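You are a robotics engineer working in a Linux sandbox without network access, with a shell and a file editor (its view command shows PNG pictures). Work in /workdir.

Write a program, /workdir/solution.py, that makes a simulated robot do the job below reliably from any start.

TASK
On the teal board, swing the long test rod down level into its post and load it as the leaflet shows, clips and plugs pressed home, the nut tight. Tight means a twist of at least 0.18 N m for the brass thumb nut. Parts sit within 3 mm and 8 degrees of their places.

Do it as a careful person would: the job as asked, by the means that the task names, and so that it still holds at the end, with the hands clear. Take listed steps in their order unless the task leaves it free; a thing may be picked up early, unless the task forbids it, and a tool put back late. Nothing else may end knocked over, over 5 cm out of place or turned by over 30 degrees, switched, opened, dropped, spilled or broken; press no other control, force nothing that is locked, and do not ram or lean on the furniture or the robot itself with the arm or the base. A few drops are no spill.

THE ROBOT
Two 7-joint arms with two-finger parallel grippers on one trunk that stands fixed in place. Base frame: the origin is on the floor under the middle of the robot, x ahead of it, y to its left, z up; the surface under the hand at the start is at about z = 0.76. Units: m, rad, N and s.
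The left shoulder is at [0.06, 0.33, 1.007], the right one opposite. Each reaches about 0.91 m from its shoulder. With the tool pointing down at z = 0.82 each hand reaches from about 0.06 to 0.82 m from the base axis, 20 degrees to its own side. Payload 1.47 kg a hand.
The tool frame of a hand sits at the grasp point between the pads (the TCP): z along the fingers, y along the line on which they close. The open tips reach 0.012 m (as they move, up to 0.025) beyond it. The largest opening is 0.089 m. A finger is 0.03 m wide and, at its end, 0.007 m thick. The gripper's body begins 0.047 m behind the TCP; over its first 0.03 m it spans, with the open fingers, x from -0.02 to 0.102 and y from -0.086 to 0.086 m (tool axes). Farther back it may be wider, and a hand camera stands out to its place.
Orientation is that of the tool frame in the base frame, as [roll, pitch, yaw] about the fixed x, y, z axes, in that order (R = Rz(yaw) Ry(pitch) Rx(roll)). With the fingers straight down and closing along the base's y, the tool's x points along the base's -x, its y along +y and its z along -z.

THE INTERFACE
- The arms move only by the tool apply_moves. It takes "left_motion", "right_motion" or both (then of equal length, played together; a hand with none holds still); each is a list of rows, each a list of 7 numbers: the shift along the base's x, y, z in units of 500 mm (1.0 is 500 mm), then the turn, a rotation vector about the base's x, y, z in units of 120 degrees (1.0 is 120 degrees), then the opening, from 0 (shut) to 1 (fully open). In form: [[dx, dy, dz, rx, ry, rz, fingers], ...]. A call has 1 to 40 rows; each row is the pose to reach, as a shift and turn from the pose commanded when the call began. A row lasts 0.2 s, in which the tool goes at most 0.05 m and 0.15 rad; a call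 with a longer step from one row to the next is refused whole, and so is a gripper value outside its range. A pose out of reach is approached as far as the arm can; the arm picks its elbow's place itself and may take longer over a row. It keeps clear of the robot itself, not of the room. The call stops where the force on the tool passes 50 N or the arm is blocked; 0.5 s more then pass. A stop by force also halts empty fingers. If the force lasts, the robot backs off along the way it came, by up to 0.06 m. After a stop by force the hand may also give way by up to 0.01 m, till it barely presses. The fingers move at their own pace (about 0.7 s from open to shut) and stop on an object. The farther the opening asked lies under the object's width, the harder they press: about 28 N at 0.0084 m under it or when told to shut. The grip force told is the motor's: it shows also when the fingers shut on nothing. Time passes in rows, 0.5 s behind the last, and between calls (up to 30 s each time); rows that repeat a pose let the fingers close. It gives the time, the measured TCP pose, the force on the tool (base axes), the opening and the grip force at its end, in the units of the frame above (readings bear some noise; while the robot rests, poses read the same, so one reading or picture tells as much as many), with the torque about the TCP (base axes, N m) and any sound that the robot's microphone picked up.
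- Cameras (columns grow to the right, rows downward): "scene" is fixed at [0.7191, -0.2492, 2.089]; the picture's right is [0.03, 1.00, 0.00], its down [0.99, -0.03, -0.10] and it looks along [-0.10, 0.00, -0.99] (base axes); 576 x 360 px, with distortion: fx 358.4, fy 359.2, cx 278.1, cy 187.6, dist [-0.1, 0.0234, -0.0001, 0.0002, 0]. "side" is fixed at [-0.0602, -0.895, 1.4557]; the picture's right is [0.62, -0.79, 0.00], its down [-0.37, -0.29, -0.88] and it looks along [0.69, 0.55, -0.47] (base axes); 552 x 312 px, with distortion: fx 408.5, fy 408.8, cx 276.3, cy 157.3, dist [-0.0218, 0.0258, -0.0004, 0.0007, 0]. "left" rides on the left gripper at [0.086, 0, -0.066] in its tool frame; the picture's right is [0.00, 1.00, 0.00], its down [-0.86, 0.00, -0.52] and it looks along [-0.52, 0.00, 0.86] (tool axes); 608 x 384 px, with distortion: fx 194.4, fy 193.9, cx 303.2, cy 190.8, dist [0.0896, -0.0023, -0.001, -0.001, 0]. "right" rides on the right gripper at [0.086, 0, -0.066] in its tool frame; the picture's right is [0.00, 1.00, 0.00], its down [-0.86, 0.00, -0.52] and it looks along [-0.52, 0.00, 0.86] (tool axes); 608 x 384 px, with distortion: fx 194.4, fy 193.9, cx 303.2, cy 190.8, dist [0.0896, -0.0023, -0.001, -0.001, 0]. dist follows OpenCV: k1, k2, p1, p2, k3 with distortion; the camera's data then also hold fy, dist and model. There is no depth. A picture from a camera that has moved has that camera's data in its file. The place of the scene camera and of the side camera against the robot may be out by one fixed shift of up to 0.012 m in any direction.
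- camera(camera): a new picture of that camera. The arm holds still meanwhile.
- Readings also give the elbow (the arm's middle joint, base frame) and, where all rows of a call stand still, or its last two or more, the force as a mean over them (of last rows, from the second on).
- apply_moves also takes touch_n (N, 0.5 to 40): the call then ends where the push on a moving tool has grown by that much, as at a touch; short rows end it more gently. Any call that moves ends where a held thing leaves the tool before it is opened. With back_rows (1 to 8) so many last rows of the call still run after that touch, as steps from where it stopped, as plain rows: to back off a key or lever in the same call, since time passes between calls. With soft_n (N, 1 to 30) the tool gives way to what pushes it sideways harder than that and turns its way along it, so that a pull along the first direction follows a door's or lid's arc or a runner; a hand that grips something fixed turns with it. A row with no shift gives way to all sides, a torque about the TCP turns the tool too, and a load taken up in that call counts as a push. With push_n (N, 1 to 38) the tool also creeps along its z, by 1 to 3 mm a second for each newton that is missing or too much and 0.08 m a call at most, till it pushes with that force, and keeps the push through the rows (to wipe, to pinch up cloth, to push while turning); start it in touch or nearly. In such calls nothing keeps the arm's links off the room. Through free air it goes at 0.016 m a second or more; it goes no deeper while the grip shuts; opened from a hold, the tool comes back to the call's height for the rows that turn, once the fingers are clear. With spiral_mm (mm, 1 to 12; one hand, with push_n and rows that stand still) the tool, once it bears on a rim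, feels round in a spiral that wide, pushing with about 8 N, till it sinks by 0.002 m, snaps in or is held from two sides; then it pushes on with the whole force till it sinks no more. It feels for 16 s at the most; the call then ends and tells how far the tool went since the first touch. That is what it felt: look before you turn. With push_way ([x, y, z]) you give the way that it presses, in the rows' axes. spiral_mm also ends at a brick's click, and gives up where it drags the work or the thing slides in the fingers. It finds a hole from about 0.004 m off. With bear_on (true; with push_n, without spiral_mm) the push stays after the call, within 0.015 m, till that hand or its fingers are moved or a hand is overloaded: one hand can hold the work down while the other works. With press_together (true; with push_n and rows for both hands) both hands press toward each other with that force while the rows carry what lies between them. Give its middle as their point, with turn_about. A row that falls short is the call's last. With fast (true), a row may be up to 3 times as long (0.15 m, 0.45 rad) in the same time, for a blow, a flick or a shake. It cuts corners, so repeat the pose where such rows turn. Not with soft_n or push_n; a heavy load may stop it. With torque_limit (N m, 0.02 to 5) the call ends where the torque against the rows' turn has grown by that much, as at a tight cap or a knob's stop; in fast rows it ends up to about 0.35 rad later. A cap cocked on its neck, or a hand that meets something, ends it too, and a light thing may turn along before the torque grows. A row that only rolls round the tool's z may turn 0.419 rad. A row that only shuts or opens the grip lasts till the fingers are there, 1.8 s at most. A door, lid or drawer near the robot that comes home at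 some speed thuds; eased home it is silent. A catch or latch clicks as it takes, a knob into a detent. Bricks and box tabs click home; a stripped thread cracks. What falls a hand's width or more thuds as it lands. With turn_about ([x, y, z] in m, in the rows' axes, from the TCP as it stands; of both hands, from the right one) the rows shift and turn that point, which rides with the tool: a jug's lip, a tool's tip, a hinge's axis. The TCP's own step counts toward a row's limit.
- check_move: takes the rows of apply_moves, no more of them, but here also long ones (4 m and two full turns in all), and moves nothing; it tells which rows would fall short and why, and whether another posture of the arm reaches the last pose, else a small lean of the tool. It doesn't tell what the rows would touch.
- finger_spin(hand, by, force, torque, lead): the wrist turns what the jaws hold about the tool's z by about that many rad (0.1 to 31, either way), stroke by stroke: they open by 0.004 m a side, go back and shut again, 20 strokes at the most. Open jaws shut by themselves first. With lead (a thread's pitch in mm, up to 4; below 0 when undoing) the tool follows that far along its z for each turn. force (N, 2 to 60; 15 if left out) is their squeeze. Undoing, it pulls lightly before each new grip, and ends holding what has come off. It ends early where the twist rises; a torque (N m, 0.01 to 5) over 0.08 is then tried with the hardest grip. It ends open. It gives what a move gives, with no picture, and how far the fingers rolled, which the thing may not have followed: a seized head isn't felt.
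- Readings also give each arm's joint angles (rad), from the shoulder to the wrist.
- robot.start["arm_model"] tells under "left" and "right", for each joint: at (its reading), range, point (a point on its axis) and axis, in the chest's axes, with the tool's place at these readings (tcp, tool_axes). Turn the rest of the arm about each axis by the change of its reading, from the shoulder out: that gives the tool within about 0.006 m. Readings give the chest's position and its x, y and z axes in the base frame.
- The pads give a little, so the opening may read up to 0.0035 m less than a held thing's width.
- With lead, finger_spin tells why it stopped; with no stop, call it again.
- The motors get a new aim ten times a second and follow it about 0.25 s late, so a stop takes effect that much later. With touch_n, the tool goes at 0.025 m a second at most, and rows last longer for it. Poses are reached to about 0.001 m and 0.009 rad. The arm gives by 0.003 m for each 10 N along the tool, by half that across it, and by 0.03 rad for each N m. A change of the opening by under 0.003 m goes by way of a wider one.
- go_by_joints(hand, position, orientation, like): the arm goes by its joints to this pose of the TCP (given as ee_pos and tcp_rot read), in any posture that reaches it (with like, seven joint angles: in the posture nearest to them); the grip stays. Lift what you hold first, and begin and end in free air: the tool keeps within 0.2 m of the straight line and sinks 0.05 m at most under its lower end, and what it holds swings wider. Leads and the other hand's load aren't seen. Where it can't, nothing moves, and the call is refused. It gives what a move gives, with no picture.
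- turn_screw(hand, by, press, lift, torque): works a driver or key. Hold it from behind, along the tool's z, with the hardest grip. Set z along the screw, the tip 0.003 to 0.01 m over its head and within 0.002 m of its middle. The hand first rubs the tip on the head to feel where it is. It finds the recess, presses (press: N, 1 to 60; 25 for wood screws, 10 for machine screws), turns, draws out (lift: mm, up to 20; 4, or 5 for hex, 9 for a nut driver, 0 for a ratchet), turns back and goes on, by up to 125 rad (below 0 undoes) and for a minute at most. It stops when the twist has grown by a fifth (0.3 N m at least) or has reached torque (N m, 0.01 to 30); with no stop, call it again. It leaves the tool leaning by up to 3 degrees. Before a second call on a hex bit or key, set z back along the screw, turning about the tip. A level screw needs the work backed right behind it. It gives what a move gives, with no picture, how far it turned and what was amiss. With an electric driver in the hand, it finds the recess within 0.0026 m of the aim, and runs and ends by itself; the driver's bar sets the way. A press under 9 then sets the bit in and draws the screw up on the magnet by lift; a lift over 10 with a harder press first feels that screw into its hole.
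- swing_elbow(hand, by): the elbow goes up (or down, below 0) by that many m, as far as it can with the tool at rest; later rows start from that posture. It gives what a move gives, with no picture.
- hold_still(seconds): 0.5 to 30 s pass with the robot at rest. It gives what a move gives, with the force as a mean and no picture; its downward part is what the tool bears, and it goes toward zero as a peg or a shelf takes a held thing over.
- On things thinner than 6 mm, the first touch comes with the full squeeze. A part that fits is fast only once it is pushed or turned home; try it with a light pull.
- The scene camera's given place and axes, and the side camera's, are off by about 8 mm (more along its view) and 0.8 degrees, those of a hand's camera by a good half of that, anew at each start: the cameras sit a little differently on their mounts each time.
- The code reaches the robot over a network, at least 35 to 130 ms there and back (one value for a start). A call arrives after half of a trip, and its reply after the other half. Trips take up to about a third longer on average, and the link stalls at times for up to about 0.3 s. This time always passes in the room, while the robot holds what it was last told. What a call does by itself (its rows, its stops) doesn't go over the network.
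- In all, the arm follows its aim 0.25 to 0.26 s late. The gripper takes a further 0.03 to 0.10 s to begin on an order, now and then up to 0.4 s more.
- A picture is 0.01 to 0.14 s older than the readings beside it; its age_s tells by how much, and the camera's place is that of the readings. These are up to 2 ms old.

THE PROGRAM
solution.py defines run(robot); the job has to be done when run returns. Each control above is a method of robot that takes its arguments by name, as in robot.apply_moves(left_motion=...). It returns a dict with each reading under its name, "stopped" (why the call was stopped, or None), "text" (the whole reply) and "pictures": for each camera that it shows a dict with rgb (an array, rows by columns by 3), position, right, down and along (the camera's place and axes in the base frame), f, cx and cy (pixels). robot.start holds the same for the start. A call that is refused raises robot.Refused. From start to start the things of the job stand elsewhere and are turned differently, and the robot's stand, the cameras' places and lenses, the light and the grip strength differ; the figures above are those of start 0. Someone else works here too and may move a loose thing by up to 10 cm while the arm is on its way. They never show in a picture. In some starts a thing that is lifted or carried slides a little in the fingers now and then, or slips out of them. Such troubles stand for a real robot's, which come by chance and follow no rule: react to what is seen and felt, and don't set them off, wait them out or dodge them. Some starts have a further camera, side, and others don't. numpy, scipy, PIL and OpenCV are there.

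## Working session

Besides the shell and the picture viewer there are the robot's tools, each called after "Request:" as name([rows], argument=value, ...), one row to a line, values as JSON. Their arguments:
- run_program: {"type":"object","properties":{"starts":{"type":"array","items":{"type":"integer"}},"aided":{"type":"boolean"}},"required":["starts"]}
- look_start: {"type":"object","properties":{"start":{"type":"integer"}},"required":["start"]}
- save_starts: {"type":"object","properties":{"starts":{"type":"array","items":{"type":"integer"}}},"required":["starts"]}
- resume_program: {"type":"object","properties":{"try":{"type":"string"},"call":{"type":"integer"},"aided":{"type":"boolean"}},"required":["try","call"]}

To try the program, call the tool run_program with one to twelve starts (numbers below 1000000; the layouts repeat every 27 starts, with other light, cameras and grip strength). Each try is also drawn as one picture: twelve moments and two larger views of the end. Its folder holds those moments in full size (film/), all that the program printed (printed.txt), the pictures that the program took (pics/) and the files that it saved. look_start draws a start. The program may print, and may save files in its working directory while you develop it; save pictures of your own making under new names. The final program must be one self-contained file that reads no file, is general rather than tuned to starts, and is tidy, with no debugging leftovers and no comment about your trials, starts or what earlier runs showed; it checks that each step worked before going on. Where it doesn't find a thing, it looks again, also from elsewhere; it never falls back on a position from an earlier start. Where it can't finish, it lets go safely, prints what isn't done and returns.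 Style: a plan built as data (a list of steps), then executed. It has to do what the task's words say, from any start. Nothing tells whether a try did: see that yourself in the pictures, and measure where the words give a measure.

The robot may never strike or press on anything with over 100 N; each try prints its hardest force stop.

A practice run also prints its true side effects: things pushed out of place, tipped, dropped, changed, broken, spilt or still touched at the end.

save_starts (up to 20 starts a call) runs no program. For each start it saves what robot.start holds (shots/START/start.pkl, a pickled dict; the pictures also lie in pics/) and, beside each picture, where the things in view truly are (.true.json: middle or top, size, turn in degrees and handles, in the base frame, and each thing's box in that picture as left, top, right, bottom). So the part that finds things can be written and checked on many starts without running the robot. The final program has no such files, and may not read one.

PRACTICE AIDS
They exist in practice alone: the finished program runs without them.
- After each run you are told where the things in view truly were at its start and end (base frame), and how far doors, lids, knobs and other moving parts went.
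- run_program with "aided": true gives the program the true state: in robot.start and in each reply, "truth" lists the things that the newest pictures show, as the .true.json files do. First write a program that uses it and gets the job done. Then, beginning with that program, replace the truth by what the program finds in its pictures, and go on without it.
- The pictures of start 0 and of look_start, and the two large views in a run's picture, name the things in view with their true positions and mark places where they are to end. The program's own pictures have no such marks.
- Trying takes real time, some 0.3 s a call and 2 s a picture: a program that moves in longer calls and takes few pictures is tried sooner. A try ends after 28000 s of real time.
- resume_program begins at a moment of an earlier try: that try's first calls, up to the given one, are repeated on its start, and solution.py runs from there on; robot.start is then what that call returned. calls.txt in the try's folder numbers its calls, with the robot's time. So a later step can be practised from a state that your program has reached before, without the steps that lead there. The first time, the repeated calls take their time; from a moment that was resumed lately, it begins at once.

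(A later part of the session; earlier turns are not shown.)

Request:
run_program(starts=[108,109,110,112,113,114,115,124,127,128,130,132], aided=true)

```text
start 108: the program did not end by itself; ended at 646 s after 275 calls; force stops 0; side effects: none; picture: runs/015_start108/film.png
truly, at the start (base frame, m): large test weight middle [0.422, -0.043, 0.778], turned -34.0 degrees; medium test weight middle [0.667, 0.25, 0.777], turned -117.0 degrees; small test weight middle [0.58, 0.297, 0.777], turned 148.0 degrees; forked rest post middle [0.575, -0.29, 0.814], turned -90.0 degrees; weight saddle middle [0.627, 0.317, 0.795], turned -97.0 degrees; brass thumb nut middle [0.393, -0.202, 0.77], turned -124.0 degrees; clip-on bubble level middle [0.609, -0.314, 0.786], turned -77.0 degrees; power link plug middle [0.406, -0.307, 0.778], turned 150.0 degrees; long test rod middle [0.565, -0.08, 0.977], turned to 54.8 degrees (shut 0.0, open 55.0); torque stand middle [0.58, -0.03, 0.882], turned -90.0 degrees; torque test kit board middle [0.545, -0.03, 0.775], turned -90.0 degrees
truly, at the end (base frame, m): large test weight middle [0.422, -0.043, 0.778], turned -34.0 degrees; medium test weight middle [0.667, 0.25, 0.777], turned -117.0 degrees; small test weight middle [0.58, 0.297, 0.777], turned 148.0 degrees; forked rest post middle [0.565, 0.045, 0.82], turned 90.0 degrees; weight saddle middle [0.627, 0.317, 0.795], turned -97.0 degrees; brass thumb nut middle [0.391, -0.201, 0.767], turned -130.0 degrees; clip-on bubble level middle [0.668, -0.241, 0.786], turned -54.0 degrees; power link plug middle [0.406, -0.307, 0.778], turned 150.0 degrees; red motor switch middle [0.738, -0.261, 0.878], turned to 12.0 degrees (shut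 -12.0, open 12.0); black switch box middle [0.738, -0.26, 0.865], turned -90.0 degrees; red supply lead middle [0.75, -0.4, 0.861]; torque stand middle [0.58, -0.03, 0.882], turned -90.0 degrees; black battery lead middle [0.851, -0.277, 0.895]; loose-ended white wire middle [0.854, -0.324, 0.88]; yellow pointer middle [0.837, -0.39, 0.901], turned to 97.0 degrees (shut 0.0, open 140.0); black crocodile clip middle [0.817, -0.445, 0.886], turned -90.0 degrees
truly, parts that move: long test rod turns from 0 (shut) to 55 (open) degrees: 54.8 at the start, -0.1 to 54.8 on the way, -0.1 at the end; red motor switch turns from -12 (shut) to 12 (open) degrees: 12 at the start, 12 to 12 on the way, 12 at the end; yellow pointer turns from 0 (shut) to 140 (open) degrees: 97 at the start, 97 to 97 on the way, 97 at the end
1.16
  [384 #165 p35] hold moved 1.9 1.03 w22.1 TRUE-est [-0.9 -0.5  1.3] tilt +1
  [395 #171 p36] hold moved 1.4 1.09 w22.1 TRUE-est [-0.8  0.   1. ] tilt +1
  [402 #176 p36] right {'touch_n': 3} F [-0.1 -0.7 -0.1] w22.1 [-89.  -2. 791.] tilt 90 | stopped in row 2 (right hand): the force on the tool changed by as much as was asked; the commanded pose now lies on the row's line, as far along as the tool got
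  [418 #183 p38] inspect rest post [-89.  -2. 791.] tilt 90 -> [-87.  -3. 790.] tilt 98 1.03,1.12 TRUE-est [-0.7  0.1  0.1] tilt +1
  [418 #183 p38] plan  left 6.1 (270, -60, 9, 2) direct
  [446 #188 p39] confirm 1.34
  [456 #195 p40] confirm 1.26
  [460 #198 p41] hold moved 0.2 1.31 w22.0 TRUE-est [ 0.2 -0.2  0.4] tilt -0
  [475 #204 p42] hold moved 0.0 1.00 w22.0 TRUE-est [0.6 0.3 0.4] tilt -0
  [483 #209 p42] left {'touch_n': 3} F [-0.3 -1.1 -1.1] w22.0 seat+[-0.3   0.26  0.68] a0.4 | heard: snap / stopped in row 6 (left hand): the force on the tool changed by as much as was asked; the commanded pose now lies on the row's line, as far along as the tool got
  [486 #210 p42] left {'push_n': 12} F [-4.8  2.1 10.8] w22.0 seat+[0.08 0.08 0.63] a1.1 | 
  [490 #213 p43] seen in seat True seat+[-0.29  0.25  0.  ] a0.0 1.36 TRUE-est [-0.1 -0.1  0.2] tilt +0
done: press the rest post into its socket
  [499 #217 p44] rod 53.90000000000005 1.29
  [541 #234 p44] right {'push_n': 10} F [-3.4  0.4  9.2] w5.0 [ 19.76 106.89 876.2 ] | 
  [560 #240 p45] rod -0.09999999999999831 1.09
done: swing the rod down into the post
  [580 #246 p47] inspect bubble level [  64. -284.  786.] tilt 0 -> [  64. -284.  786.] tilt 0 0.96,1.12 TRUE-est [ 0.   0.3 -0.3] tilt -0
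  [580 #246 p47] plan  right 2.5 (0, -15, 0, 5) direct
  [588 #249 p48] confirm 1.03
  [602 #259 p49] confirm 0.99
  [606 #262 p50] hold moved 1.1 0.75 w16.1 TRUE-est [0.4 0.4 0.6] tilt -0
  [612 #263 p50] right {} F [ 0.3 -0.4  1.7] w0.0 [ -34. -194.  952.] tilt 14 | stopped in row 10 (right hand): the held thing left the tool; the commanded pose is now the measured one
trouble (clip the bubble level onto the rod): the right hand was stopped on its way: stopped in row 10 (right hand): the held thing left the tool; the commanded pose is now the measured one
  [617 #266 p51] inspect bubble level [ -34. -194.  793.] tilt 14 -> False 0.75,0.37 TRUE-est [156.5 -17.1  -6.7] tilt -14
  [646 #275 p55] inspect bubble level [ 123. -211.  787.] tilt 6 -> [ 123. -210.  786.] tilt 0 1.14,0.71 TRUE-est [-0.5 -0.4 -0.3] tilt -0

start 109: the program ran to its end; ended at 1447 s after 577 calls; force stops 0; side effects: none; picture: runs/015_start109/film.png
truly, at the start (base frame, m): large test weight middle [0.534, 0.29, 0.778], turned -13.0 degrees; medium test weight middle [0.453, 0.334, 0.765], turned 63.0 degrees; small test weight middle [0.416, -0.032, 0.777], turned 85.0 degrees; forked rest post middle [0.525, -0.29, 0.814], turned -90.0 degrees; weight saddle middle [0.631, 0.199, 0.807], turned 76.0 degrees; brass thumb nut middle [0.346, 0.114, 0.772], turned -112.0 degrees; clip-on bubble level middle [0.61, -0.312, 0.786], turned -14.0 degrees; power link plug middle [0.534, -0.379, 0.774], turned 141.0 degrees; long test rod middle [0.515, -0.08, 0.977], turned to 54.8 degrees (shut 0.0, open 55.0); torque stand middle [0.53, -0.03, 0.882], turned -90.0 degrees; torque test kit board middle [0.495, -0.03, 0.775], turned -90.0 degrees
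truly, at the end (base frame, m): large test weight middle [0.515, 0.115, 0.879], turned -19.0 degrees; medium test weight middle [0.515, 0.115, 0.891], turned -118.0 degrees; small test weight middle [0.516, 0.115, 0.901], turned -45.0 degrees; forked rest post middle [0.515, 0.045, 0.82], turned 90.0 degrees; weight saddle middle [0.515, 0.115, 0.884], turned -90.0 degrees; brass thumb nut middle [0.515, 0.115, 0.913], turned 75.0 degrees; clip-on bubble level middle [0.515, -0.025, 0.868], turned -90.0 degrees; power link plug middle [0.406, 0.01, 0.79], turned 118.0 degrees
truly, parts that move: long test rod turns from 0 (shut) to 55 (open) degrees: 54.8 at the start, -0.1 to 54.8 on the way, -0.1 at the end; red motor switch turns from -12 (shut) to 12 (open) degrees: 12 at the start, 12 to 12 on the way, 12 at the end; yellow pointer turns from 0 (shut) to 140 (open) degrees: 97 at the start, 97 to 97 on the way, 97 at the end
 p89] confirm 1.06
  [1149 #455 p90] hold moved 9.4 1.20 w28.3 TRUE-est [ -1.9  -0.6 -10.2] tilt +152
trouble (press the power plug into its socket): the power plug sits badly in the fingers
  [1177 #465 p92] inspect power plug [-89.  40. 779.] tilt 28 -> [-89.  40. 778.] tilt 1 1.37,1.05 TRUE-est [-0.8 -0.5 12.1] tilt +179
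  [1177 #465 p92] plan  left 1.6 (90, -15, 0, 7) direct
  [1191 #469 p93] confirm 1.22
  [1206 #479 p94] confirm 1.05
  [1210 #482 p95] hold moved 8.7 1.14 w28.1 TRUE-est [ -1.9   0.2 -11. ] tilt +153
trouble (press the power plug into its socket): the power plug sits badly in the fingers
  [1238 #492 p97] inspect power plug [-89.  41. 780.] tilt 26 -> [-89.  41. 790.] tilt 180 1.03,0.89 TRUE-est [ 0.3 -1.2  0.4] tilt +0
  [1238 #492 p97] plan  left 0.8 (270, -180, 0, 7) stage [-88.   0. 790.] tilt 180
  [1275 #496 p98] confirm 1.06
  [1290 #506 p99] confirm 1.08
  [1294 #509 p100] hold moved 1.1 0.78 w27.7 TRUE-est [-0.2  0.2  0.4] tilt +1
  [1304 #515 p101] hold moved 0.3 0.84 w27.7 TRUE-est [ 0.3 -0.6  0.9] tilt -0
  [1312 #520 p101] left {'touch_n': 3} F [-0.2  1.   1.3] w27.7 [-88.  -0. 791.] tilt 180 | stopped in row 4 (left hand): the force on the tool changed by as much as was asked; the commanded pose now lies on the row's line, as far along as the tool got
  [1327 #527 p103] inspect power plug [-88.  -0. 791.] tilt 180 -> [-88.   0. 790.] tilt 180 0.80,1.02 TRUE-est [ 0.3 -0.3  0.4] tilt +0
  [1327 #527 p103] plan  left 0.9 (270, -180, 0, 7) stage [-88.  40. 790.] tilt 180
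  [1360 #530 p104] confirm 0.91
  [1374 #540 p105] confirm 0.97
  [1378 #543 p106] hold moved 1.5 0.84 w28.1 TRUE-est [0.2 0.1 1.4] tilt +0
  [1384 #547 p107] hold moved 0.3 0.83 w28.1 TRUE-est [0.1 0.2 1.2] tilt +0
  [1392 #552 p107] left {'touch_n': 3} F [0.  0.4 0.4] w28.1 [-88.  40. 791.] tilt 180 | stopped in row 4 (left hand): the force on the tool changed by as much as was asked; the commanded pose now lies on the row's line, as far along as the tool got
  [1407 #559 p109] inspect power plug [-88.  40. 791.] tilt 180 -> [-88.  40. 778.] tilt 1 1.20,1.09 TRUE-est [ 0.2 -0.3 11.7] tilt +179
  [1407 #559 p109] plan  left 1.5 (270, -15, 0, 7) direct
  [1415 #562 p110] confirm 1.12
  [1426 #569 p111] confirm 1.03
  [1430 #572 p112] hold moved 9.3 0.89 w28.3 TRUE-est [ -2.    0.1 -11.5] tilt +151
trouble (press the power plug into its socket): the power plug sits badly in the fingers
NOT DONE: press the power plug into its socket
done: take the hands clear

start 110: the program ran to its end; ended at 1241 s after 600 calls; force stops 0; side effects: none; picture: runs/015_start110/film.png
truly, at the start (base frame, m): large test weight middle [0.484, 0.314, 0.778], turned -165.0 degrees; medium test weight middle [0.404, 0.119, 0.777], turned 127.0 degrees; small test weight middle [0.392, 0.317, 0.777], turned 134.0 degrees; forked rest post middle [0.525, -0.24, 0.814], turned -90.0 degrees; weight saddle middle [0.552, 0.348, 0.807], turned -21.0 degrees; brass thumb nut middle [0.551, -0.283, 0.779], turned 169.0 degrees; clip-on bubble level middle [0.383, -0.027, 0.786], turned -21.0 degrees; power link plug middle [0.57, -0.203, 0.778], turned -99.0 degrees; long test rod middle [0.515, -0.03, 0.977], turned to 54.8 degrees (shut 0.0, open 55.0);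 torque stand middle [0.53, 0.02, 0.882], turned -90.0 degrees; torque test kit board middle [0.495, 0.02, 0.775], turned -90.0 degrees; torque test leaflet middle [0.78, 0.31, 0.893], turned -90.0 degrees
truly, at the end (base frame, m): large test weight middle [0.515, 0.164, 0.879], turned 94.0 degrees; medium test weight middle [0.516, 0.165, 0.891], turned -105.0 degrees; small test weight middle [0.516, 0.165, 0.901], turned 15.0 degrees; forked rest post middle [0.515, 0.095, 0.82], turned -90.0 degrees; weight saddle middle [0.515, 0.165, 0.884], turned -90.0 degrees; brass thumb nut middle [0.413, 0.042, 0.779], turned 119.0 degrees; clip-on bubble level middle [0.515, 0.025, 0.868], turned -90.0 degrees; power link plug middle [0.57, -0.203, 0.778], turned -99.0 degrees
truly, parts that move: long test rod turns from 0 (shut) to 55 (open) degrees: 54.8 at the start, -0.1 to 54.8 on the way, -0.1 at the end; red motor switch turns from -12 (shut) to 12 (open) degrees: 12 at the start, 12 to 12 on the way, 12 at the end; yellow pointer turns from 0 (shut) to 140 (open) degrees: 97 at the start, 97 to 97 on the way, 97 at the end
eft {'touch_n': 3} F [-0.5  0.  -0.2] w25.5 [-88.  41. 779.] tilt 180 | stopped in row 4 (left hand): the force on the tool changed by as much as was asked; the commanded pose now lies on the row's line, as far along as the tool got
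  [1092 #528 p106] inspect thumb nut [-88.  41. 779.] tilt 180 -> [-88.  40. 780.] tilt 177 0.94,0.96 TRUE-est [ 0.6  0.3 -0.9] tilt +3
  [1092 #528 p106] plan  right 1.8 (0, -180, 0, 2) stage [-88.  -0. 780.] tilt 177
  [1107 #532 p107] confirm 0.91
  [1116 #538 p108] confirm 0.96
  [1120 #541 p109] hold moved 0.3 0.89 w25.4 TRUE-est [-0.5 -0.2  0.2] tilt +3
  [1131 #547 p110] hold moved 0.0 0.95 w25.4 TRUE-est [-1.  -0.2  0.8] tilt -3
  [1139 #552 p110] right {'touch_n': 3} F [0.1 0.6 0.4] w25.4 [-87.   0. 780.] tilt 177 | stopped in row 4 (right hand): the force on the tool changed by as much as was asked; the commanded pose now lies on the row's line, as far along as the tool got
  [1154 #559 p112] inspect thumb nut [-87.   0. 780.] tilt 177 -> [-87.   0. 779.] tilt 180 0.92,0.88 TRUE-est [-0.4  0.2 -0. ] tilt +0
  [1154 #559 p112] plan  right 1.6 (0, -180, 0, 3.5) stage [-88.  40. 779.] tilt 180
  [1167 #563 p113] confirm 0.94
  [1181 #573 p114] confirm 0.95
  [1185 #576 p115] hold moved 0.5 0.83 w26.2 TRUE-est [0.3 0.1 0.5] tilt +1
  [1189 #577 p115] right {} F [ 0.6  0.1 -0.7] w0.0 [-87.  32. 831.] tilt 180 | stopped in row 11 (right hand): the held thing left the tool; the commanded pose is now the measured one
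trouble (put the thumb nut on the pin): the right hand was stopped on its way: stopped in row 11 (right hand): the held thing left the tool; the commanded pose is now the measured one
  [1206 #583 p117] inspect thumb nut [-87.  32. 779.] tilt 180 -> [-83.  21. 779.] tilt 180 0.88,1.00 TRUE-est [ 0.2 -0.  -0. ] tilt +0
  [1206 #583 p117] plan  left 1.6 (0, -180, 0, 3.5) stage [-88.  -0. 779.] tilt 180
  [1216 #586 p118] confirm 0.91
  [1231 #596 p119] confirm 1.03
trouble (put the thumb nut on the pin): the thumb nut slipped out of the fingers
NOT DONE: put the thumb nut on the pin; tighten the thumb nut; press the power plug into its socket
  [1236 #599 p119] left {} F [-0.6  0.  -0.3] w0.0 [-82.9   20.75 821.3 ] | stopped in row 1 (left hand): the held thing left the tool; the commanded pose is now the measured one
trouble (take the hands clear): the left hand was stopped on its way: stopped in row 1 (left hand): the held thing left the tool; the commanded pose is now the measured one
done: take the hands clear

start 112: the program ran to its end; ended at 1193 s after 433 calls; force stops 0; side effects: none; picture: runs/015_start112/film.png
truly, at the start (base frame, m): large test weight middle [0.488, 0.348, 0.766], turned 45.0 degrees; medium test weight middle [0.321, 0.208, 0.777], turned -94.0 degrees; small test weight middle [0.362, -0.11, 0.777], turned 180.0 degrees; forked rest post middle [0.475, -0.29, 0.814], turned -90.0 degrees; weight saddle middle [0.321, 0.283, 0.807], turned -32.0 degrees; brass thumb nut middle [0.375, -0.062, 0.779], turned -40.0 degrees; clip-on bubble level middle [0.289, 0.084, 0.774], turned -95.0 degrees; power link plug middle [0.314, -0.37, 0.774], turned 81.0 degrees; long test rod middle [0.465, -0.08, 0.977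], turned to 54.8 degrees (shut 0.0, open 55.0); torque stand middle [0.48, -0.03, 0.882], turned -90.0 degrees; red battery lead middle [0.693, -0.1, 0.88]; red crocodile clip middle [0.759, -0.128, 0.963], turned -85.0 degrees; torque test kit board middle [0.445, -0.03, 0.775], turned -90.0 degrees; red motor switch middle [0.638, -0.26, 0.878], turned to 12.0 degrees (shut -12.0, open 12.0); black switch box middle [0.638, -0.26, 0.865], turned -90.0 degrees; lead battery middle [0.793, -0.131, 0.908], turned -85.0 degrees
truly, at the end (base frame, m): large test weight middle [0.464, 0.115, 0.879], turned -75.0 degrees; medium test weight middle [0.465, 0.114, 0.891], turned -146.0 degrees; small test weight middle [0.465, 0.115, 0.901], turned -123.0 degrees; forked rest post middle [0.465, 0.045, 0.82], turned 90.0 degrees; weight saddle middle [0.465, 0.115, 0.884], turned -90.0 degrees; brass thumb nut middle [0.465, 0.115, 0.913], turned 121.0 degrees; clip-on bubble level middle [0.465, -0.025, 0.868], turned -89.0 degrees; power link plug middle [0.425, -0.196, 0.798], turned 91.0 degrees
truly, parts that move: long test rod turns from 0 (shut) to 55 (open) degrees: 54.8 at the start, -0.1 to 54.8 on the way, -0.1 at the end; red motor switch turns from -12 (shut) to 12 (open) degrees: 12 at the start, 12 to 12 on the way, 12 at the end; yellow pointer turns from 0 (shut) to 140 (open) degrees: 97 at the start, 97 to 97 on the way, 97 at the end
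b nut seat+[0. 0. 0.] a0.0 -> seat+[-0.52  0.67 -0.  ] a0.0 1.15,1.16 TRUE-est [ 0.4 -0.3 -0.5] tilt +0
  [999 #354 p79] home? thumb nut True seat+[-0.52  0.67 -0.  ] a0.0 1.16
done: tighten the thumb nut
  [1016 #359 p81] inspect power plug [-132. -340.  774.] tilt 98 -> [-132. -340.  773.] tilt 91 1.08,1.03 TRUE-est [-0.2 -0.1 -0. ] tilt -1
  [1016 #359 p81] plan ROUGH left 4.9 (252, -12, -6, 9) stage [-88.  40. 784.] tilt 91
  [1043 #364 p82] confirm 0.88
  [1058 #374 p83] confirm 1.02
  [1062 #376 p83] hold moved 0.0 1.02 w36.2 TRUE-est [ 5.2  1.2 20.9] tilt -1
  [1075 #381 p83] hold moved 0.0 1.02 w36.2 TRUE-est [362.3 122.9 -43.8] tilt -1
  [1082 #386 p83] left {'touch_n': 3} F [-1.  -0.8  1.5] w36.2 [-87.  39. 785.] tilt 91 | stopped in row 6 (left hand): the force on the tool changed by as much as was asked; the commanded pose now lies on the row's line, as far along as the tool got
  [1099 #393 p85] inspect power plug [-87.  39. 785.] tilt 91 -> [-84.  32. 780.] tilt 92 1.02,1.11 TRUE-est [ 0.1 -0.2 -1.6] tilt -2
  [1099 #393 p85] plan  left 5.2 (90, 45, -9, 0) direct
  [1111 #396 p86] confirm 1.13
  [1126 #406 p87] confirm 1.39
  [1130 #409 p88] hold moved 0.5 1.33 w28.0 TRUE-est [ 1.2 -0.3  1.1] tilt -2
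  [1144 #416 p89] hold moved 0.4 1.33 w28.0 TRUE-est [ 0.4 -0.3 -0. ] tilt +2
  [1152 #421 p89] left {'touch_n': 3} F [0.  0.7 0.3] w28.0 seat+[-1.16 -0.44 10.42] a0.2 | stopped in row 4 (left hand): the force on the tool changed by as much as was asked; the commanded pose now lies on the row's line, as far along as the tool got
  [1161 #422 p89] left {'push_n': 12, 'spiral_mm': 4} F [ 0.8 -0.5  0.5] w28.0 seat+[-2.55  0.8   3.47] a5.9 | the left tool went since the first touch: [-0.003, 0.0011, -0.007] / stopped in row 3 (left hand): it sank and bears again, or is held from two sides; the commanded pose is now the measured one
  [1165 #425 p90] seen in seat True seat+[-0.32  0.7   2.  ] a0.0 1.03 TRUE-est [ 0.1 -0.4  2. ] tilt +2
  [1178 #429 p90] left {'touch_n': 4} F [-0.7  0.2  0.3] w0.0 [ -22.05 -165.96  844.7 ] | stopped in row 6 (left hand): the force on the tool changed by as much as was asked; the commanded pose now lies on the row's line, as far along as the tool got
  [1183 #430 p90] left {'push_n': 25} F [-3.8 10.1 25.2] w0.0 [ -22.25 -166.66  840.8 ] | heard: snap
  [1184 #432 p91] seen in seat True seat+[-0.2   0.34 -0.  ] a0.0 1.04 TRUE-est [-0. -1.  0.] tilt +1
done: press the power plug into its socket
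done: take the hands clear

start 113: the program ran to its end; ended at 1010 s after 377 calls; force stops 0; side effects: none; picture: runs/015_start113/film.png
truly, at the start (base frame, m): large test weight middle [0.604, 0.177, 0.778], turned 107.0 degrees; medium test weight middle [0.389, 0.206, 0.775], turned -104.0 degrees; small test weight middle [0.351, 0.111, 0.775], turned 75.0 degrees; forked rest post middle [0.525, -0.39, 0.814], turned -90.0 degrees; weight saddle middle [0.49, 0.151, 0.807], turned -103.0 degrees; brass thumb nut middle [0.378, -0.394, 0.779], turned -139.0 degrees; clip-on bubble level middle [0.426, -0.446, 0.786], turned 41.0 degrees; power link plug middle [0.523, -0.466, 0.778], turned -28.0 degrees; long test rod middle [0.515, -0.18, 0.977], turned to 54.8 degrees (shut 0.0, open 55.0); torque stand middle [0.53, -0.13, 0.882], turned -90.0 degrees; torque test kit board middle [0.495, -0.13, 0.775], turned -90.0 degrees
truly, at the end (base frame, m): large test weight middle [0.514, 0.015, 0.879], turned 95.0 degrees; medium test weight middle [0.514, 0.014, 0.891], turned 139.0 degrees; small test weight middle [0.515, 0.015, 0.901], turned 93.0 degrees; forked rest post middle [0.515, -0.055, 0.82], turned 90.0 degrees; weight saddle middle [0.515, 0.015, 0.884], turned -90.0 degrees; brass thumb nut middle [0.515, 0.015, 0.913], turned -126.0 degrees; clip-on bubble level middle [0.515, -0.125, 0.868], turned -89.0 degrees; power link plug middle [0.475, -0.295, 0.798], turned -89.0 degrees
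truly, parts that move: long test rod turns from 0 (shut) to 55 (open) degrees: 54.8 at the start, -0.1 to 54.8 on the way, -0.1 at the end; red motor switch turns from -12 (shut) to 12 (open) degrees: 12 at the start, 12 to 12 on the way, 12 at the end; yellow pointer turns from 0 (shut) to 140 (open) degrees: 97 at the start, 97 to 97 on the way, 97 at the end
for
  [812 #299 p61] inspect thumb nut seat+[0. 0. 0.] a0.0 -> seat+[-0.42 -0.05 -0.  ] a0.0 1.18,1.25 TRUE-est [ 0.3  0.3 -0.5] tilt +0
  [812 #299 p61] home? thumb nut True seat+[-0.42 -0.05 -0.  ] a0.0 1.25
done: tighten the thumb nut
  [828 #303 p63] inspect power plug [  27. -337.  778.] tilt 3 -> [  28. -336.  778.] tilt 0 1.23,1.07 TRUE-est [0.1 0.7 0.4] tilt -0
  [828 #303 p63] plan  right 5.7 (90, 45, -9, 0) stage [-88.  -0. 778.] tilt 90
  [849 #306 p64] confirm 1.18
  [861 #314 p65] confirm 1.50
  [865 #317 p66] hold moved 0.2 1.48 w28.1 TRUE-est [0.7 0.6 0.1] tilt +1
  [879 #323 p67] hold moved 0.2 1.29 w28.1 TRUE-est [ 0.4  0.3 -0.1] tilt -1
  [884 #326 p67] right {'touch_n': 3} F [-0.6 -0.6  0.8] w28.1 [-88.   0. 779.] tilt 90 | stopped in row 5 (right hand): the force on the tool changed by as much as was asked; the commanded pose now lies on the row's line, as far along as the tool got
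  [901 #333 p69] inspect power plug [-88.   0. 779.] tilt 90 -> [-89.   0. 778.] tilt 90 1.10,0.99 TRUE-est [-0.4  0.9  0.1] tilt -0
  [901 #333 p69] plan  left 5.6 (90, 30, -12, 2) direct
  [923 #338 p70] confirm 0.65
  [938 #348 p71] confirm 
  [941 #351 p72] hold moved 5.0 1.30 w28.1 TRUE-est [1.8 0.2 0.9] tilt -6
  [956 #358 p73] hold moved 0.1 1.16 w28.1 TRUE-est [1.7 0.4 0.7] tilt +6
  [963 #363 p73] left {'touch_n': 3} F [ 0.6 -0.6  0.7] w28.1 seat+[-0.07 -0.54 11.83] a0.2 | stopped in row 4 (left hand): the force on the tool changed by as much as was asked; the commanded pose now lies on the row's line, as far along as the tool got
  [970 #364 p73] left {'push_n': 12, 'spiral_mm': 4} F [ 0.2 -0.3  0.4] w28.1 seat+[-4.57 -0.06  5.32] a1.7 | the left tool went since the first touch: [-0.0047, 0.0005, -0.0067] / stopped in row 3 (left hand): it sank and bears again, or is held from two sides; the commanded pose is now the measured one
  [973 #367 p74] seen in seat True seat+[-0.48  0.04  2.  ] a0.0 1.04 TRUE-est [-0.4  0.2  4. ] tilt +2
  [995 #372 p74] right {'touch_n': 4} F [ 0.3  0.4 -0.2] w0.0 [ -22.82 -167.31  846.9 ] | stopped in row 5 (right hand): the force on the tool changed by as much as was asked; the commanded pose now lies on the row's line, as far along as the tool got
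  [1000 #373 p74] right {'push_n': 25} F [-9.7  0.2 26.5] w0.0 [ -20.52 -166.41  841.2 ] | heard: snap
  [1001 #375 p75] seen in seat True seat+[-0.12 -0.47 -0.  ] a0.0 0.97 TRUE-est [0.2 0.7 0. ] tilt +0
done: press the power plug into its socket
done: take the hands clear

start 114: the program ran to its end; ended at 1206 s after 485 calls; force stops 0; side effects: none; picture: runs/015_start114/film.png
truly, at the start (base frame, m): large test weight middle [0.389, 0.192, 0.778], turned -18.0 degrees; medium test weight middle [0.366, -0.066, 0.777], turned 42.0 degrees; small test weight middle [0.599, 0.258, 0.777], turned -112.0 degrees; forked rest post middle [0.525, -0.29, 0.814], turned -90.0 degrees; weight saddle middle [0.699, -0.035, 0.771], turned 83.0 degrees; brass thumb nut middle [0.337, 0.015, 0.767], turned -87.0 degrees; clip-on bubble level middle [0.45, -0.405, 0.768], turned -145.0 degrees; power link plug middle [0.428, -0.135, 0.78], turned -64.0 degrees; long test rod middle [0.515, -0.08, 0.977], turned to 54.8 degrees (shut 0.0, open 55.0); torque stand middle [0.53, -0.03, 0.882], turned -90.0 degrees; torque test kit board middle [0.495, -0.03, 0.775], turned -90.0 degrees; red motor switch middle [0.688, -0.261, 0.878], turned to 12.0 degrees (shut -12.0, open 12.0); black switch box middle [0.688, -0.26, 0.865], turned -90.0 degrees
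truly, at the end (base frame, m): large test weight middle [0.516, 0.115, 0.879], turned -32.0 degrees; medium test weight middle [0.515, 0.115, 0.891], turned 89.0 degrees; small test weight middle [0.516, 0.115, 0.901], turned -105.0 degrees; forked rest post middle [0.515, 0.045, 0.82], turned 90.0 degrees; weight saddle middle [0.515, 0.115, 0.884], turned 90.0 degrees; brass thumb nut middle [0.515, 0.115, 0.913], turned 107.0 degrees; clip-on bubble level middle [0.515, -0.025, 0.868], turned -89.0 degrees; power link plug middle [0.475, -0.196, 0.798], turned 90.0 degrees
truly, parts that move: long test rod turns from 0 (shut) to 55 (open) degrees: 54.8 at the start, -0.1 to 54.8 on the way, -0.1 at the end; red motor switch turns from -12 (shut) to 12 (open) degrees: 12 at the start, 12 to 12 on the way, 12 at the end; yellow pointer turns from 0 (shut) to 140 (open) degrees: 97 at the start, 97 to 97 on the way, 97 at the end
TRUE-est [0.1 0.3 0.5] tilt +0
done: put the thumb nut on the pin
  [902 #415 p78] home? thumb nut True seat+[ 0.05 -0.2   7.  ] a0.0 1.14
  [924 #427 p78] right {'push_n': 6} F [-1.4 -0.5  6.7] w25.9 [ 20.08 145.21 944.2 ] | 
  [924 #428 p78] spin [ 20.68 145.51 941.7 ] fingers rolled: 20.001 / strokes: 7
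  [924 #429 p78] spin [ 20.98 145.31 938.  ] fingers rolled: 16.581 / strokes: 6
  [924 #430 p78] spin [ 21.38 145.01 937.7 ] fingers rolled: 1.518 / strokes: 3 / stopped: the twist at the wrist rose to the torque asked for
  [924 #431 p78] spin [ 21.08 144.91 937.8 ] fingers rolled: 0.035 / strokes: 2 / stopped: the twist at the wrist rose to the torque asked for
  [1100 #439 p80] inspect thumb nut seat+[0. 0. 0.] a0.0 -> seat+[0.32 0.27 0.5 ] a0.0 1.17,1.14 TRUE-est [-0.1 -0.2 -1. ] tilt +0
  [1100 #439 p80] home? thumb nut True seat+[0.32 0.27 0.5 ] a0.0 1.14
done: tighten the thumb nut
  [1118 #444 p82] inspect power plug [ -67. -106.  780.] tilt 71 -> [ -66. -105.  780.] tilt 78 1.12,0.96 TRUE-est [-0.4 -0.  -1.2] tilt +1
  [1118 #444 p82] plan  left 4.4 (90, 30, -9, 3.5) direct
  [1133 #448 p83] confirm 1.20
  [1148 #458 p84] confirm 1.28
  [1151 #461 p85] hold moved 4.2 1.41 w27.8 TRUE-est [1.6 0.4 1. ] tilt -7
  [1164 #468 p86] hold moved 0.3 1.28 w27.8 TRUE-est [1.7 0.5 1.5] tilt +7
  [1172 #473 p86] left {'touch_n': 3} F [0.6 0.1 0.1] w27.8 seat+[-1.01 -0.29 11.86] a0.4 | stopped in row 4 (left hand): the force on the tool changed by as much as was asked; the commanded pose now lies on the row's line, as far along as the tool got
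  [1176 #474 p86] left {'push_n': 12, 'spiral_mm': 4} F [ 0.6 -0.2 -0.1] w27.8 seat+[-4.47  0.3   5.14] a1.2 | the left tool went since the first touch: [-0.004, 0.001, -0.0065] / stopped in row 3 (left hand): it sank and bears again, or is held from two sides; the commanded pose is now the measured one
  [1180 #477 p87] seen in seat True seat+[-1.03  0.21 10.  ] a0.0 1.11 TRUE-est [ 1.2 -0.1 -4. ] tilt +2
  [1192 #481 p87] left {'touch_n': 4} F [0.1 1.  0.5] w0.2 [ -24.02 -164.79  846.6 ] | stopped in row 5 (left hand): the force on the tool changed by as much as was asked; the commanded pose now lies on the row's line, as far along as the tool got
  [1196 #482 p87] left {'push_n': 25} F [-3.8  9.5 24. ] w0.2 [ -23.32 -166.19  840.8 ] | heard: snap
  [1198 #484 p88] seen in seat True seat+[0.28 0.34 0.  ] a0.0 0.95 TRUE-est [-0.1 -1.2 -0. ] tilt +1
done: press the power plug into its socket
done: take the hands clear

start 115: the program did not end by itself; ended at 806 s after 350 calls; force stops 0; side effects: none; picture: runs/015_start115/film.png
truly, at the start (base frame, m): large test weight middle [0.372, 0.064, 0.778], turned 149.0 degrees; medium test weight middle [0.479, 0.262, 0.773], turned 161.0 degrees; small test weight middle [0.594, 0.223, 0.777], turned 9.0 degrees; forked rest post middle [0.525, -0.34, 0.814], turned -90.0 degrees; weight saddle middle [0.396, 0.205, 0.807], turned -96.0 degrees; brass thumb nut middle [0.647, -0.133, 0.773], turned 89.0 degrees; clip-on bubble level middle [0.418, -0.123, 0.786], turned 157.0 degrees; power link plug middle [0.376, -0.391, 0.778], turned 65.0 degrees; long test rod middle [0.515, -0.13, 0.977], turned to 54.8 degrees (shut 0.0, open 55.0); torque stand middle [0.53, -0.08, 0.882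], turned -90.0 degrees; torque test kit board middle [0.495, -0.08, 0.775], turned -90.0 degrees; red battery lead middle [0.743, -0.15, 0.88]; red motor switch middle [0.688, -0.311, 0.878], turned to 12.0 degrees (shut -12.0, open 12.0); black switch box middle [0.688, -0.31, 0.865], turned -90.0 degrees
truly, at the end (base frame, m): large test weight middle [0.515, 0.065, 0.879], turned 143.0 degrees; medium test weight middle [0.516, 0.065, 0.891], turned 40.0 degrees; small test weight middle [0.515, 0.065, 0.901], turned -48.0 degrees; forked rest post middle [0.515, -0.005, 0.82], turned -90.0 degrees; weight saddle middle [0.515, 0.065, 0.884], turned -90.0 degrees; brass thumb nut middle [0.647, -0.133, 0.773], turned 89.0 degrees; clip-on bubble level middle [0.515, -0.075, 0.868], turned -90.0 degrees; power link plug middle [0.376, -0.391, 0.778], turned 65.0 degrees; red battery lead middle [0.743, -0.15, 0.88]; long test rod middle [0.515, -0.068, 0.857], turned to -0.1 degrees (shut 0.0, open 55.0); torque stand middle [0.53, -0.08, 0.882], turned -90.0 degrees; torque test kit board middle [0.495, -0.08, 0.775], turned -90.0 degrees; grey usb cable middle [0.89, -0.112, 0.801]; lead battery middle [0.843, -0.181, 0.908], turned -85.0 degrees; red crocodile clip middle [0.808, -0.178, 0.963], turned -85.0 degrees; black switch box middle [0.688, -0.31, 0.865], turned -90.0 degrees
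truly, parts that move: long test rod turns from 0 (shut) to 55 (open) degrees: 54.8 at the start, -0.1 to 54.8 on the way, -0.1 at the end; red motor switch turns from -12 (shut) to 12 (open) degrees: 12 at the start, 12 to 12 on the way, 12 at the end; yellow pointer turns from 0 (shut) to 140 (open) degrees: 97 at the start, 97 to 97 on the way, 97 at the end
3 p52] inspect medium weight [-16. 342. 773.] tilt 158 -> [-16. 343. 773.] tilt 23 1.41,1.34 TRUE-est [-0.3 -0.3  0.3] tilt +0
  [600 #253 p52] plan  left 1.6 (0, 0, 0, 3.5) direct
  [614 #257 p53] confirm 1.16
  [626 #265 p54] confirm 1.29
  [630 #268 p55] hold moved 0.6 1.10 w39.4 TRUE-est [ 0.2 -0.2  0.5] tilt +0
  [642 #274 p56] hold moved 0.1 1.16 w39.4 TRUE-est [0.5 0.2 0.8] tilt -0
  [651 #279 p56] left {'touch_n': 3} F [0.1 0.1 1. ] w39.4 seat+[ 0.73 -0.15  0.58] a0.4 | stopped in row 10 (left hand): the force on the tool changed by as much as was asked; the commanded pose now lies on the row's line, as far along as the tool got
  [655 #282 p57] seen in seat True seat+[0.47 0.05 0.  ] a0.0 1.22 TRUE-est [ 0.5  0.3 -0.3] tilt +0
done: put the medium weight on it
  [669 #287 p59] inspect small weight [ 99. 303. 778.] tilt 6 -> [ 99. 303. 777.] tilt 0 1.14,1.18 TRUE-est [-0.4  0.5 -0. ] tilt -0
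  [669 #287 p59] plan  left 1.5 (0, 0, 0, 2) direct
  [683 #291 p60] confirm 1.24
  [695 #299 p61] confirm 1.14
  [700 #302 p62] hold moved 0.6 1.08 w30.3 TRUE-est [-0.3 -0.2  0.8] tilt -0
  [703 #303 p62] left {} F [-0.9 -1.6  2. ] w0.2 [ 41. 168. 953.] tilt 1 | stopped in row 9 (left hand): the held thing left the tool; the commanded pose is now the measured one
trouble (put the small weight on it): the left hand was stopped on its way: stopped in row 9 (left hand): the held thing left the tool; the commanded pose is now the measured one
  [728 #311 p65] inspect small weight [ 41. 168. 783.] tilt 1 -> False 1.35,-0.00 TRUE-est [ 51.5 117.6  -6.3] tilt -1
  [752 #319 p69] inspect small weight [ 94. 285. 778.] tilt 4 -> [ 94. 286. 777.] tilt 0 1.34,1.22 TRUE-est [-0.7 -0.1 -0. ] tilt -0
  [752 #319 p69] plan  left 1.5 (0, 0, 0, 3.5) direct
  [760 #322 p70] confirm 1.07
  [769 #328 p71] confirm 1.10
  [773 #331 p72] hold moved 0.6 0.97 w29.9 TRUE-est [-0.3  0.1  0.2] tilt -0
  [784 #337 p73] hold moved 0.7 0.82 w29.9 TRUE-est [0.1 0.3 0.3] tilt -2
  [792 #342 p73] left {'touch_n': 3} F [ 0.2 -0.1  1.3] w29.9 seat+[-0.35  0.19  0.51] a0.3 | stopped in row 8 (left hand): the force on the tool changed by as much as was asked; the commanded pose now lies on the row's line, as far along as the tool got
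  [796 #345 p74] seen in seat True seat+[-0.49  0.06  0.  ] a0.0 0.84 TRUE-est [ 0.5  0.3 -0.5] tilt +0
done: put the small weight on it
  [806 #350 p76] inspect thumb nut [153. -53. 773.] tilt 87 -> [151. -52. 774.] tilt 93 1.10,1.10 TRUE-est [ 0.8 -0.2 -0.7] tilt -3

start 124: the program ran to its end; ended at 3057 s after 987 calls; force stops 0; side effects: none; picture: runs/015_start124/film.png
truly, at the start (base frame, m): large test weight middle [0.406, 0.101, 0.778], turned -91.0 degrees; medium test weight middle [0.345, 0.077, 0.773], turned 82.0 degrees; small test weight middle [0.35, -0.271, 0.774], turned -167.0 degrees; forked rest post middle [0.525, -0.39, 0.814], turned -90.0 degrees; weight saddle middle [0.62, 0.146, 0.807], turned -28.0 degrees; brass thumb nut middle [0.42, -0.131, 0.779], turned -30.0 degrees; clip-on bubble level middle [0.674, -0.145, 0.782], turned -166.0 degrees; power link plug middle [0.613, -0.419, 0.778], turned -108.0 degrees; long test rod middle [0.515, -0.18, 0.977], turned to 54.8 degrees (shut 0.0, open 55.0); torque stand middle [0.53, -0.13, 0.882], turned -90.0 degrees; torque test kit board middle [0.495, -0.13, 0.775], turned -90.0 degrees
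truly, at the end (base frame, m): large test weight middle [0.515, 0.015, 0.879], turned -79.0 degrees; medium test weight middle [0.515, 0.014, 0.891], turned 117.0 degrees; small test weight middle [0.515, 0.014, 0.901], turned -62.0 degrees; forked rest post middle [0.515, -0.055, 0.82], turned 90.0 degrees; weight saddle middle [0.515, 0.015, 0.884], turned -90.0 degrees; brass thumb nut middle [0.515, 0.015, 0.913], turned 58.0 degrees; clip-on bubble level middle [0.515, -0.125, 0.868], turned -90.0 degrees; power link plug middle [0.573, -0.368, 0.778], turned -107.0 degrees
truly, parts that move: long test rod turns from 0 (shut) to 55 (open) degrees: 54.8 at the start, -0.1 to 54.8 on the way, -0.1 at the end; red motor switch turns from -12 (shut) to 12 (open) degrees: 12 at the start, 12 to 12 on the way, 12 at the end; yellow pointer turns from 0 (shut) to 140 (open) degrees: 97 at the start, 97 to 97 on the way, 97 at the end
t [0.  0.5 0.1] tilt -0
  [2782 #896 p172] drag right [-30.61 -73.91] z [ 0.    0.34 -0.94]
  [2800 #899 p173] confirm 0.99
  [2811 #905 p173] right {'touch_n': 4} F [0.1 0.7 0.4] w0.0 [  73.02 -231.13  812.9 ] | stopped in row 5 (right hand): the force on the tool changed by as much as was asked; the commanded pose now lies on the row's line, as far along as the tool got
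  [2841 #916 p176] inspect power plug [  47. -310.  778.] tilt 90 -> [  78. -237.  778.] tilt 90 1.22,0.89 TRUE-est [0.1 0.7 0.1] tilt -0
  [2841 #916 p176] drag right [-30.61 -73.91] z [ 0.    0.34 -0.94]
  [2861 #919 p177] confirm 0.98
  [2870 #924 p177] right {'touch_n': 4} F [0.4 0.5 1. ] w0.1 [  71.32 -231.33  812.9 ] | stopped in row 5 (right hand): the force on the tool changed by as much as was asked; the commanded pose now lies on the row's line, as far along as the tool got
  [2899 #935 p180] inspect power plug [  47. -311.  778.] tilt 90 -> [  78. -237.  778.] tilt 90 1.22,0.91 TRUE-est [0.1 0.  0.1] tilt -0
  [2899 #935 p180] drag right [-30.61 -73.91] z [ 0.    0.34 -0.94]
  [2919 #938 p181] confirm 0.98
  [2930 #944 p181] right {'touch_n': 4} F [ 0.1  0.2 -0.6] w0.1 [  72.62 -231.23  813.1 ] | stopped in row 7 (right hand): the force on the tool changed by as much as was asked; the commanded pose now lies on the row's line, as far along as the tool got
  [2958 #954 p184] inspect power plug [  47. -312.  778.] tilt 90 -> [  78. -237.  778.] tilt 90 1.19,0.91 TRUE-est [-0.1  0.1  0.1] tilt -0
  [2958 #954 p184] drag right [-30.61 -73.91] z [ 0.    0.34 -0.94]
  [2976 #957 p185] confirm 1.00
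  [2987 #963 p185] right {'touch_n': 4} F [-0.3  0.4 -0.3] w0.0 [  73.12 -232.53  812.8 ] | stopped in row 6 (right hand): the force on the tool changed by as much as was asked; the commanded pose now lies on the row's line, as far along as the tool got
  [3015 #973 p188] inspect power plug [  47. -310.  778.] tilt 90 -> [  78. -238.  778.] tilt 90 1.20,0.92 TRUE-est [0.1 0.4 0.1] tilt -0
  [3015 #973 p188] drag right [-30.61 -73.91] z [ 0.    0.34 -0.94]
  [3031 #976 p189] confirm 0.99
  [3042 #982 p189] right {'touch_n': 4} F [-0.7  0.   0.3] w0.4 [  71.22 -231.53  812.9 ] | stopped in row 5 (right hand): the force on the tool changed by as much as was asked; the commanded pose now lies on the row's line, as far along as the tool got
trouble (press the power plug into its socket): the power plug is not in its place
NOT DONE: press the power plug into its socket
done: take the hands clear

start 127: the program ran to its end; ended at 1546 s after 564 calls; force stops 0; side effects: none; picture: runs/015_start127/film.png
truly, at the start (base frame, m): large test weight middle [0.507, 0.205, 0.778], turned -170.0 degrees; medium test weight middle [0.343, -0.096, 0.773], turned 138.0 degrees; small test weight middle [0.345, 0.208, 0.772], turned -1.0 degrees; forked rest post middle [0.525, -0.34, 0.814], turned -90.0 degrees; weight saddle middle [0.687, -0.011, 0.771], turned -93.0 degrees; brass thumb nut middle [0.419, -0.374, 0.779], turned -71.0 degrees; clip-on bubble level middle [0.539, -0.432, 0.768], turned -70.0 degrees; power link plug middle [0.632, -0.271, 0.779], turned -110.0 degrees; long test rod middle [0.515, -0.13, 0.977], turned to 54.8 degrees (shut 0.0, open 55.0); torque stand middle [0.53, -0.08, 0.882], turned -90.0 degrees; torque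 test kit board middle [0.495, -0.08, 0.775], turned -90.0 degrees
truly, at the end (base frame, m): large test weight middle [0.516, 0.065, 0.879], turned 150.0 degrees; medium test weight middle [0.208, -0.017, 0.051], turned -109.0 degrees; small test weight middle [0.345, 0.208, 0.772], turned -1.0 degrees; forked rest post middle [0.515, -0.005, 0.82], turned 90.0 degrees; weight saddle middle [0.515, 0.065, 0.884], turned -90.0 degrees; brass thumb nut middle [0.419, -0.374, 0.779], turned -71.0 degrees; clip-on bubble level middle [0.515, -0.075, 0.868], turned 90.0 degrees; power link plug middle [0.632, -0.271, 0.779], turned -110.0 degrees
truly, parts that move: long test rod turns from 0 (shut) to 55 (open) degrees: 54.8 at the start, -0.1 to 54.8 on the way, -0.1 at the end; red motor switch turns from -12 (shut) to 12 (open) degrees: 12 at the start, 12 to 12 on the way, 12 at the end; yellow pointer turns from 0 (shut) to 140 (open) degrees: 97 at the start, 97 to 97 on the way, 97 at the end
.5 -0.1] w0.1 [-28.  77. 905.] tilt 14 | heard: thud / stopped in row 8 (left hand): the held thing left the tool; the commanded pose is now the measured one
trouble (put the medium weight on it): the left hand was stopped on its way: stopped in row 8 (left hand): the held thing left the tool; the commanded pose is now the measured one
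  [721 #323 p60] inspect medium weight [-28.  77. 788.] tilt 14 -> False 1.10,0.28 TRUE-est [-258.7  -13.6 -736.6] tilt -14
  [817 #353 p71] inspect medium weight [  52. -165.  797.] tilt 56 -> False 0.83,0.07 TRUE-est [-339.4  228.3 -746.4] tilt -56
  [844 #360 p74] inspect medium weight [ 129. -187.  786.] tilt 38 -> False 0.76,0.20 TRUE-est [-416.1  250.  -735.5] tilt -38
  [941 #389 p84] inspect medium weight [ 139. -186.  780.] tilt 164 -> False 0.95,0.16 TRUE-est [-426.1  249.7 -729.4] tilt -164
trouble (put the medium weight on it): the medium weight is nowhere to be seen
  [1020 #411 p92] inspect medium weight [  51. -166.  798.] tilt 62 -> False 0.60,0.52 TRUE-est [-337.8  229.  -747.2] tilt -62
  [1049 #419 p95] inspect medium weight [ 124. -190.  782.] tilt 4 -> False 0.62,0.12 TRUE-est [-411.2  253.6 -731. ] tilt -4
  [1142 #448 p105] inspect medium weight [ 139. -188.  786.] tilt 33 -> False 0.67,0.29 TRUE-est [-425.6  251.8 -735.2] tilt -33
trouble (put the medium weight on it): the medium weight is nowhere to be seen
  [1221 #472 p114] inspect medium weight [ 124. -191.  782.] tilt 4 -> False 1.05,0.24 TRUE-est [-410.9  254.8 -731. ] tilt -4
  [1250 #478 p116] inspect medium weight [  51. -165.  797.] tilt 52 -> False 0.74,0.53 TRUE-est [-338.1  228.8 -745.9] tilt -52
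  [1336 #506 p126] inspect medium weight [ 138. -186.  781.] tilt 23 -> False 0.77,0.24 TRUE-est [-425.2  249.2 -729.6] tilt -23
trouble (put the medium weight on it): the medium weight is nowhere to be seen
  [1411 #527 p134] inspect medium weight [  51. -166.  798.] tilt 59 -> False 0.37,1.00 TRUE-est [-337.6  228.9 -746.8] tilt -59
  [1435 #534 p137] inspect medium weight [ 128. -185.  786.] tilt 32 -> False 0.98,0.09 TRUE-est [-415.2  248.5 -734.9] tilt -32
  [1534 #563 p147] inspect medium weight [ 138. -185.  780.] tilt 28 -> False 0.77,0.12 TRUE-est [-424.5  248.7 -729.4] tilt -28
trouble (put the medium weight on it): the medium weight is nowhere to be seen
NOT DONE: put the medium weight on it; put the small weight on it; put the thumb nut on the pin; tighten the thumb nut; press the power plug into its socket
done: take the hands clear

start 128: the program ran to its end; ended at 1072 s after 407 calls; force stops 0; side effects: none; picture: runs/015_start128/film.png
truly, at the start (base frame, m): large test weight middle [0.378, -0.001, 0.778], turned 103.0 degrees; medium test weight middle [0.518, 0.244, 0.777], turned -38.0 degrees; small test weight middle [0.41, -0.11, 0.777], turned 117.0 degrees; forked rest post middle [0.525, -0.34, 0.814], turned -90.0 degrees; weight saddle middle [0.436, 0.143, 0.807], turned -174.0 degrees; brass thumb nut middle [0.605, -0.347, 0.779], turned -81.0 degrees; clip-on bubble level middle [0.366, -0.173, 0.786], turned -16.0 degrees; power link plug middle [0.39, -0.358, 0.778], turned 38.0 degrees; long test rod middle [0.515, -0.13, 0.977], turned to 54.8 degrees (shut 0.0, open 55.0); torque stand middle [0.53, -0.08, 0.882], turned -90.0 degrees; torque test kit board middle [0.495, -0.08, 0.775],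 turned -90.0 degrees
truly, at the end (base frame, m): large test weight middle [0.515, 0.064, 0.879], turned 64.0 degrees; medium test weight middle [0.515, 0.064, 0.891], turned -31.0 degrees; small test weight middle [0.515, 0.064, 0.901], turned -91.0 degrees; forked rest post middle [0.515, -0.005, 0.82], turned 90.0 degrees; weight saddle middle [0.515, 0.065, 0.884], turned 90.0 degrees; brass thumb nut middle [0.515, 0.065, 0.913], turned 17.0 degrees; clip-on bubble level middle [0.515, -0.075, 0.868], turned 90.0 degrees; power link plug middle [0.475, -0.246, 0.798], turned 90.0 degrees
truly, parts that move: long test rod turns from 0 (shut) to 55 (open) degrees: 54.8 at the start, -0.1 to 54.8 on the way, -0.1 at the end; red motor switch turns from -12 (shut) to 12 (open) degrees: 12 at the start, 12 to 12 on the way, 12 at the end; yellow pointer turns from 0 (shut) to 140 (open) degrees: 97 at the start, 97 to 97 on the way, 97 at the end
 inspect thumb nut seat+[0. 0. 0.] a0.0 -> seat+[ 0.19  0.36 -0.  ] a0.0 1.10,1.12 TRUE-est [-0.6 -0.4 -0.5] tilt +0
  [877 #328 p65] home? thumb nut True seat+[ 0.19  0.36 -0.  ] a0.0 1.12
done: tighten the thumb nut
  [892 #332 p67] inspect power plug [-106. -278.  778.] tilt 87 -> [-105. -278.  778.] tilt 90 1.01,1.05 TRUE-est [ 0.  -0.4  0.1] tilt -0
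  [892 #332 p67] plan  left 3.2 (90, 105, 0, 0) stage [-88.   0. 778.] tilt 90
  [916 #337 p68] confirm 1.08
  [930 #347 p69] confirm 1.06
  [934 #350 p70] hold moved 0.2 0.91 w27.5 TRUE-est [ 0.7  0.2 -0.9] tilt +0
  [943 #354 p71] hold moved 0.6 0.94 w27.5 TRUE-est [ 0.4  0.2 -0.3] tilt +0
  [950 #359 p71] left {'touch_n': 3} F [ 0.3 -0.1  0.6] w27.5 [-88.  -0. 778.] tilt 90 | stopped in row 5 (left hand): the force on the tool changed by as much as was asked; the commanded pose now lies on the row's line, as far along as the tool got
  [973 #367 p73] inspect power plug [-88.  -0. 778.] tilt 90 -> [-88.  -0. 778.] tilt 90 1.15,0.89 TRUE-est [-0.2 -0.   0.1] tilt -0
  [973 #367 p73] plan  left 5.3 (90, 45, -9, 0) direct
  [993 #371 p74] confirm 1.18
  [1006 #380 p75] confirm 1.25
  [1010 #383 p76] hold moved 0.8 1.32 w27.8 TRUE-est [ 0.4 -0.  -0.3] tilt -0
  [1023 #390 p77] hold moved 0.2 1.12 w27.8 TRUE-est [ 1.   0.4 -0.5] tilt -0
  [1031 #395 p77] left {'touch_n': 3} F [-0.1  0.2 -0.1] w27.8 seat+[-0.32 -0.37  9.36] a0.5 | stopped in row 4 (left hand): the force on the tool changed by as much as was asked; the commanded pose now lies on the row's line, as far along as the tool got
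  [1040 #396 p77] left {'push_n': 12, 'spiral_mm': 4} F [-0.7 -0.5 -0.4] w27.8 seat+[-2.43  0.59  2.71] a5.5 | the left tool went since the first touch: [-0.0037, 0.001, -0.0069] / stopped in row 3 (left hand): it sank and bears again, or is held from two sides; the commanded pose is now the measured one
  [1044 #399 p78] seen in seat True seat+[-0.4   0.58  4.  ] a0.0 0.69 TRUE-est [ 0.  -0.6  0. ] tilt +2
  [1056 #403 p78] left {'touch_n': 4} F [-0.6  0.4  0.2] w0.1 [ -22.88 -164.3   844.9 ] | stopped in row 6 (left hand): the force on the tool changed by as much as was asked; the commanded pose now lies on the row's line, as far along as the tool got
  [1061 #404 p78] left {'push_n': 25} F [-5.1  8.4 24.8] w0.1 [ -22.88 -165.8   840.8 ] | heard: snap
  [1062 #406 p79] seen in seat True seat+[ 0.06  0.13 -0.  ] a0.0 1.01 TRUE-est [-0.4 -1.1  0. ] tilt +0
done: press the power plug into its socket
done: take the hands clear

start 130: the program ran to its end; ended at 1250 s after 496 calls; force stops 0; side effects: none; picture: runs/015_start130/film.png
truly, at the start (base frame, m): large test weight middle [0.531, 0.287, 0.766], turned -27.0 degrees; medium test weight middle [0.684, 0.262, 0.773], turned -40.0 degrees; small test weight middle [0.485, 0.191, 0.777], turned -51.0 degrees; forked rest post middle [0.625, -0.34, 0.814], turned -90.0 degrees; weight saddle middle [0.678, 0.151, 0.807], turned 42.0 degrees; brass thumb nut middle [0.701, -0.304, 0.779], turned 179.0 degrees; clip-on bubble level middle [0.623, -0.434, 0.774], turned -112.0 degrees; power link plug middle [0.58, -0.374, 0.778], turned 115.0 degrees; long test rod middle [0.615, -0.13, 0.977], turned to 54.8 degrees (shut 0.0, open 55.0); torque stand middle [0.63, -0.08,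 0.882], turned -90.0 degrees; torque test kit board middle [0.595, -0.08, 0.775], turned -90.0 degrees
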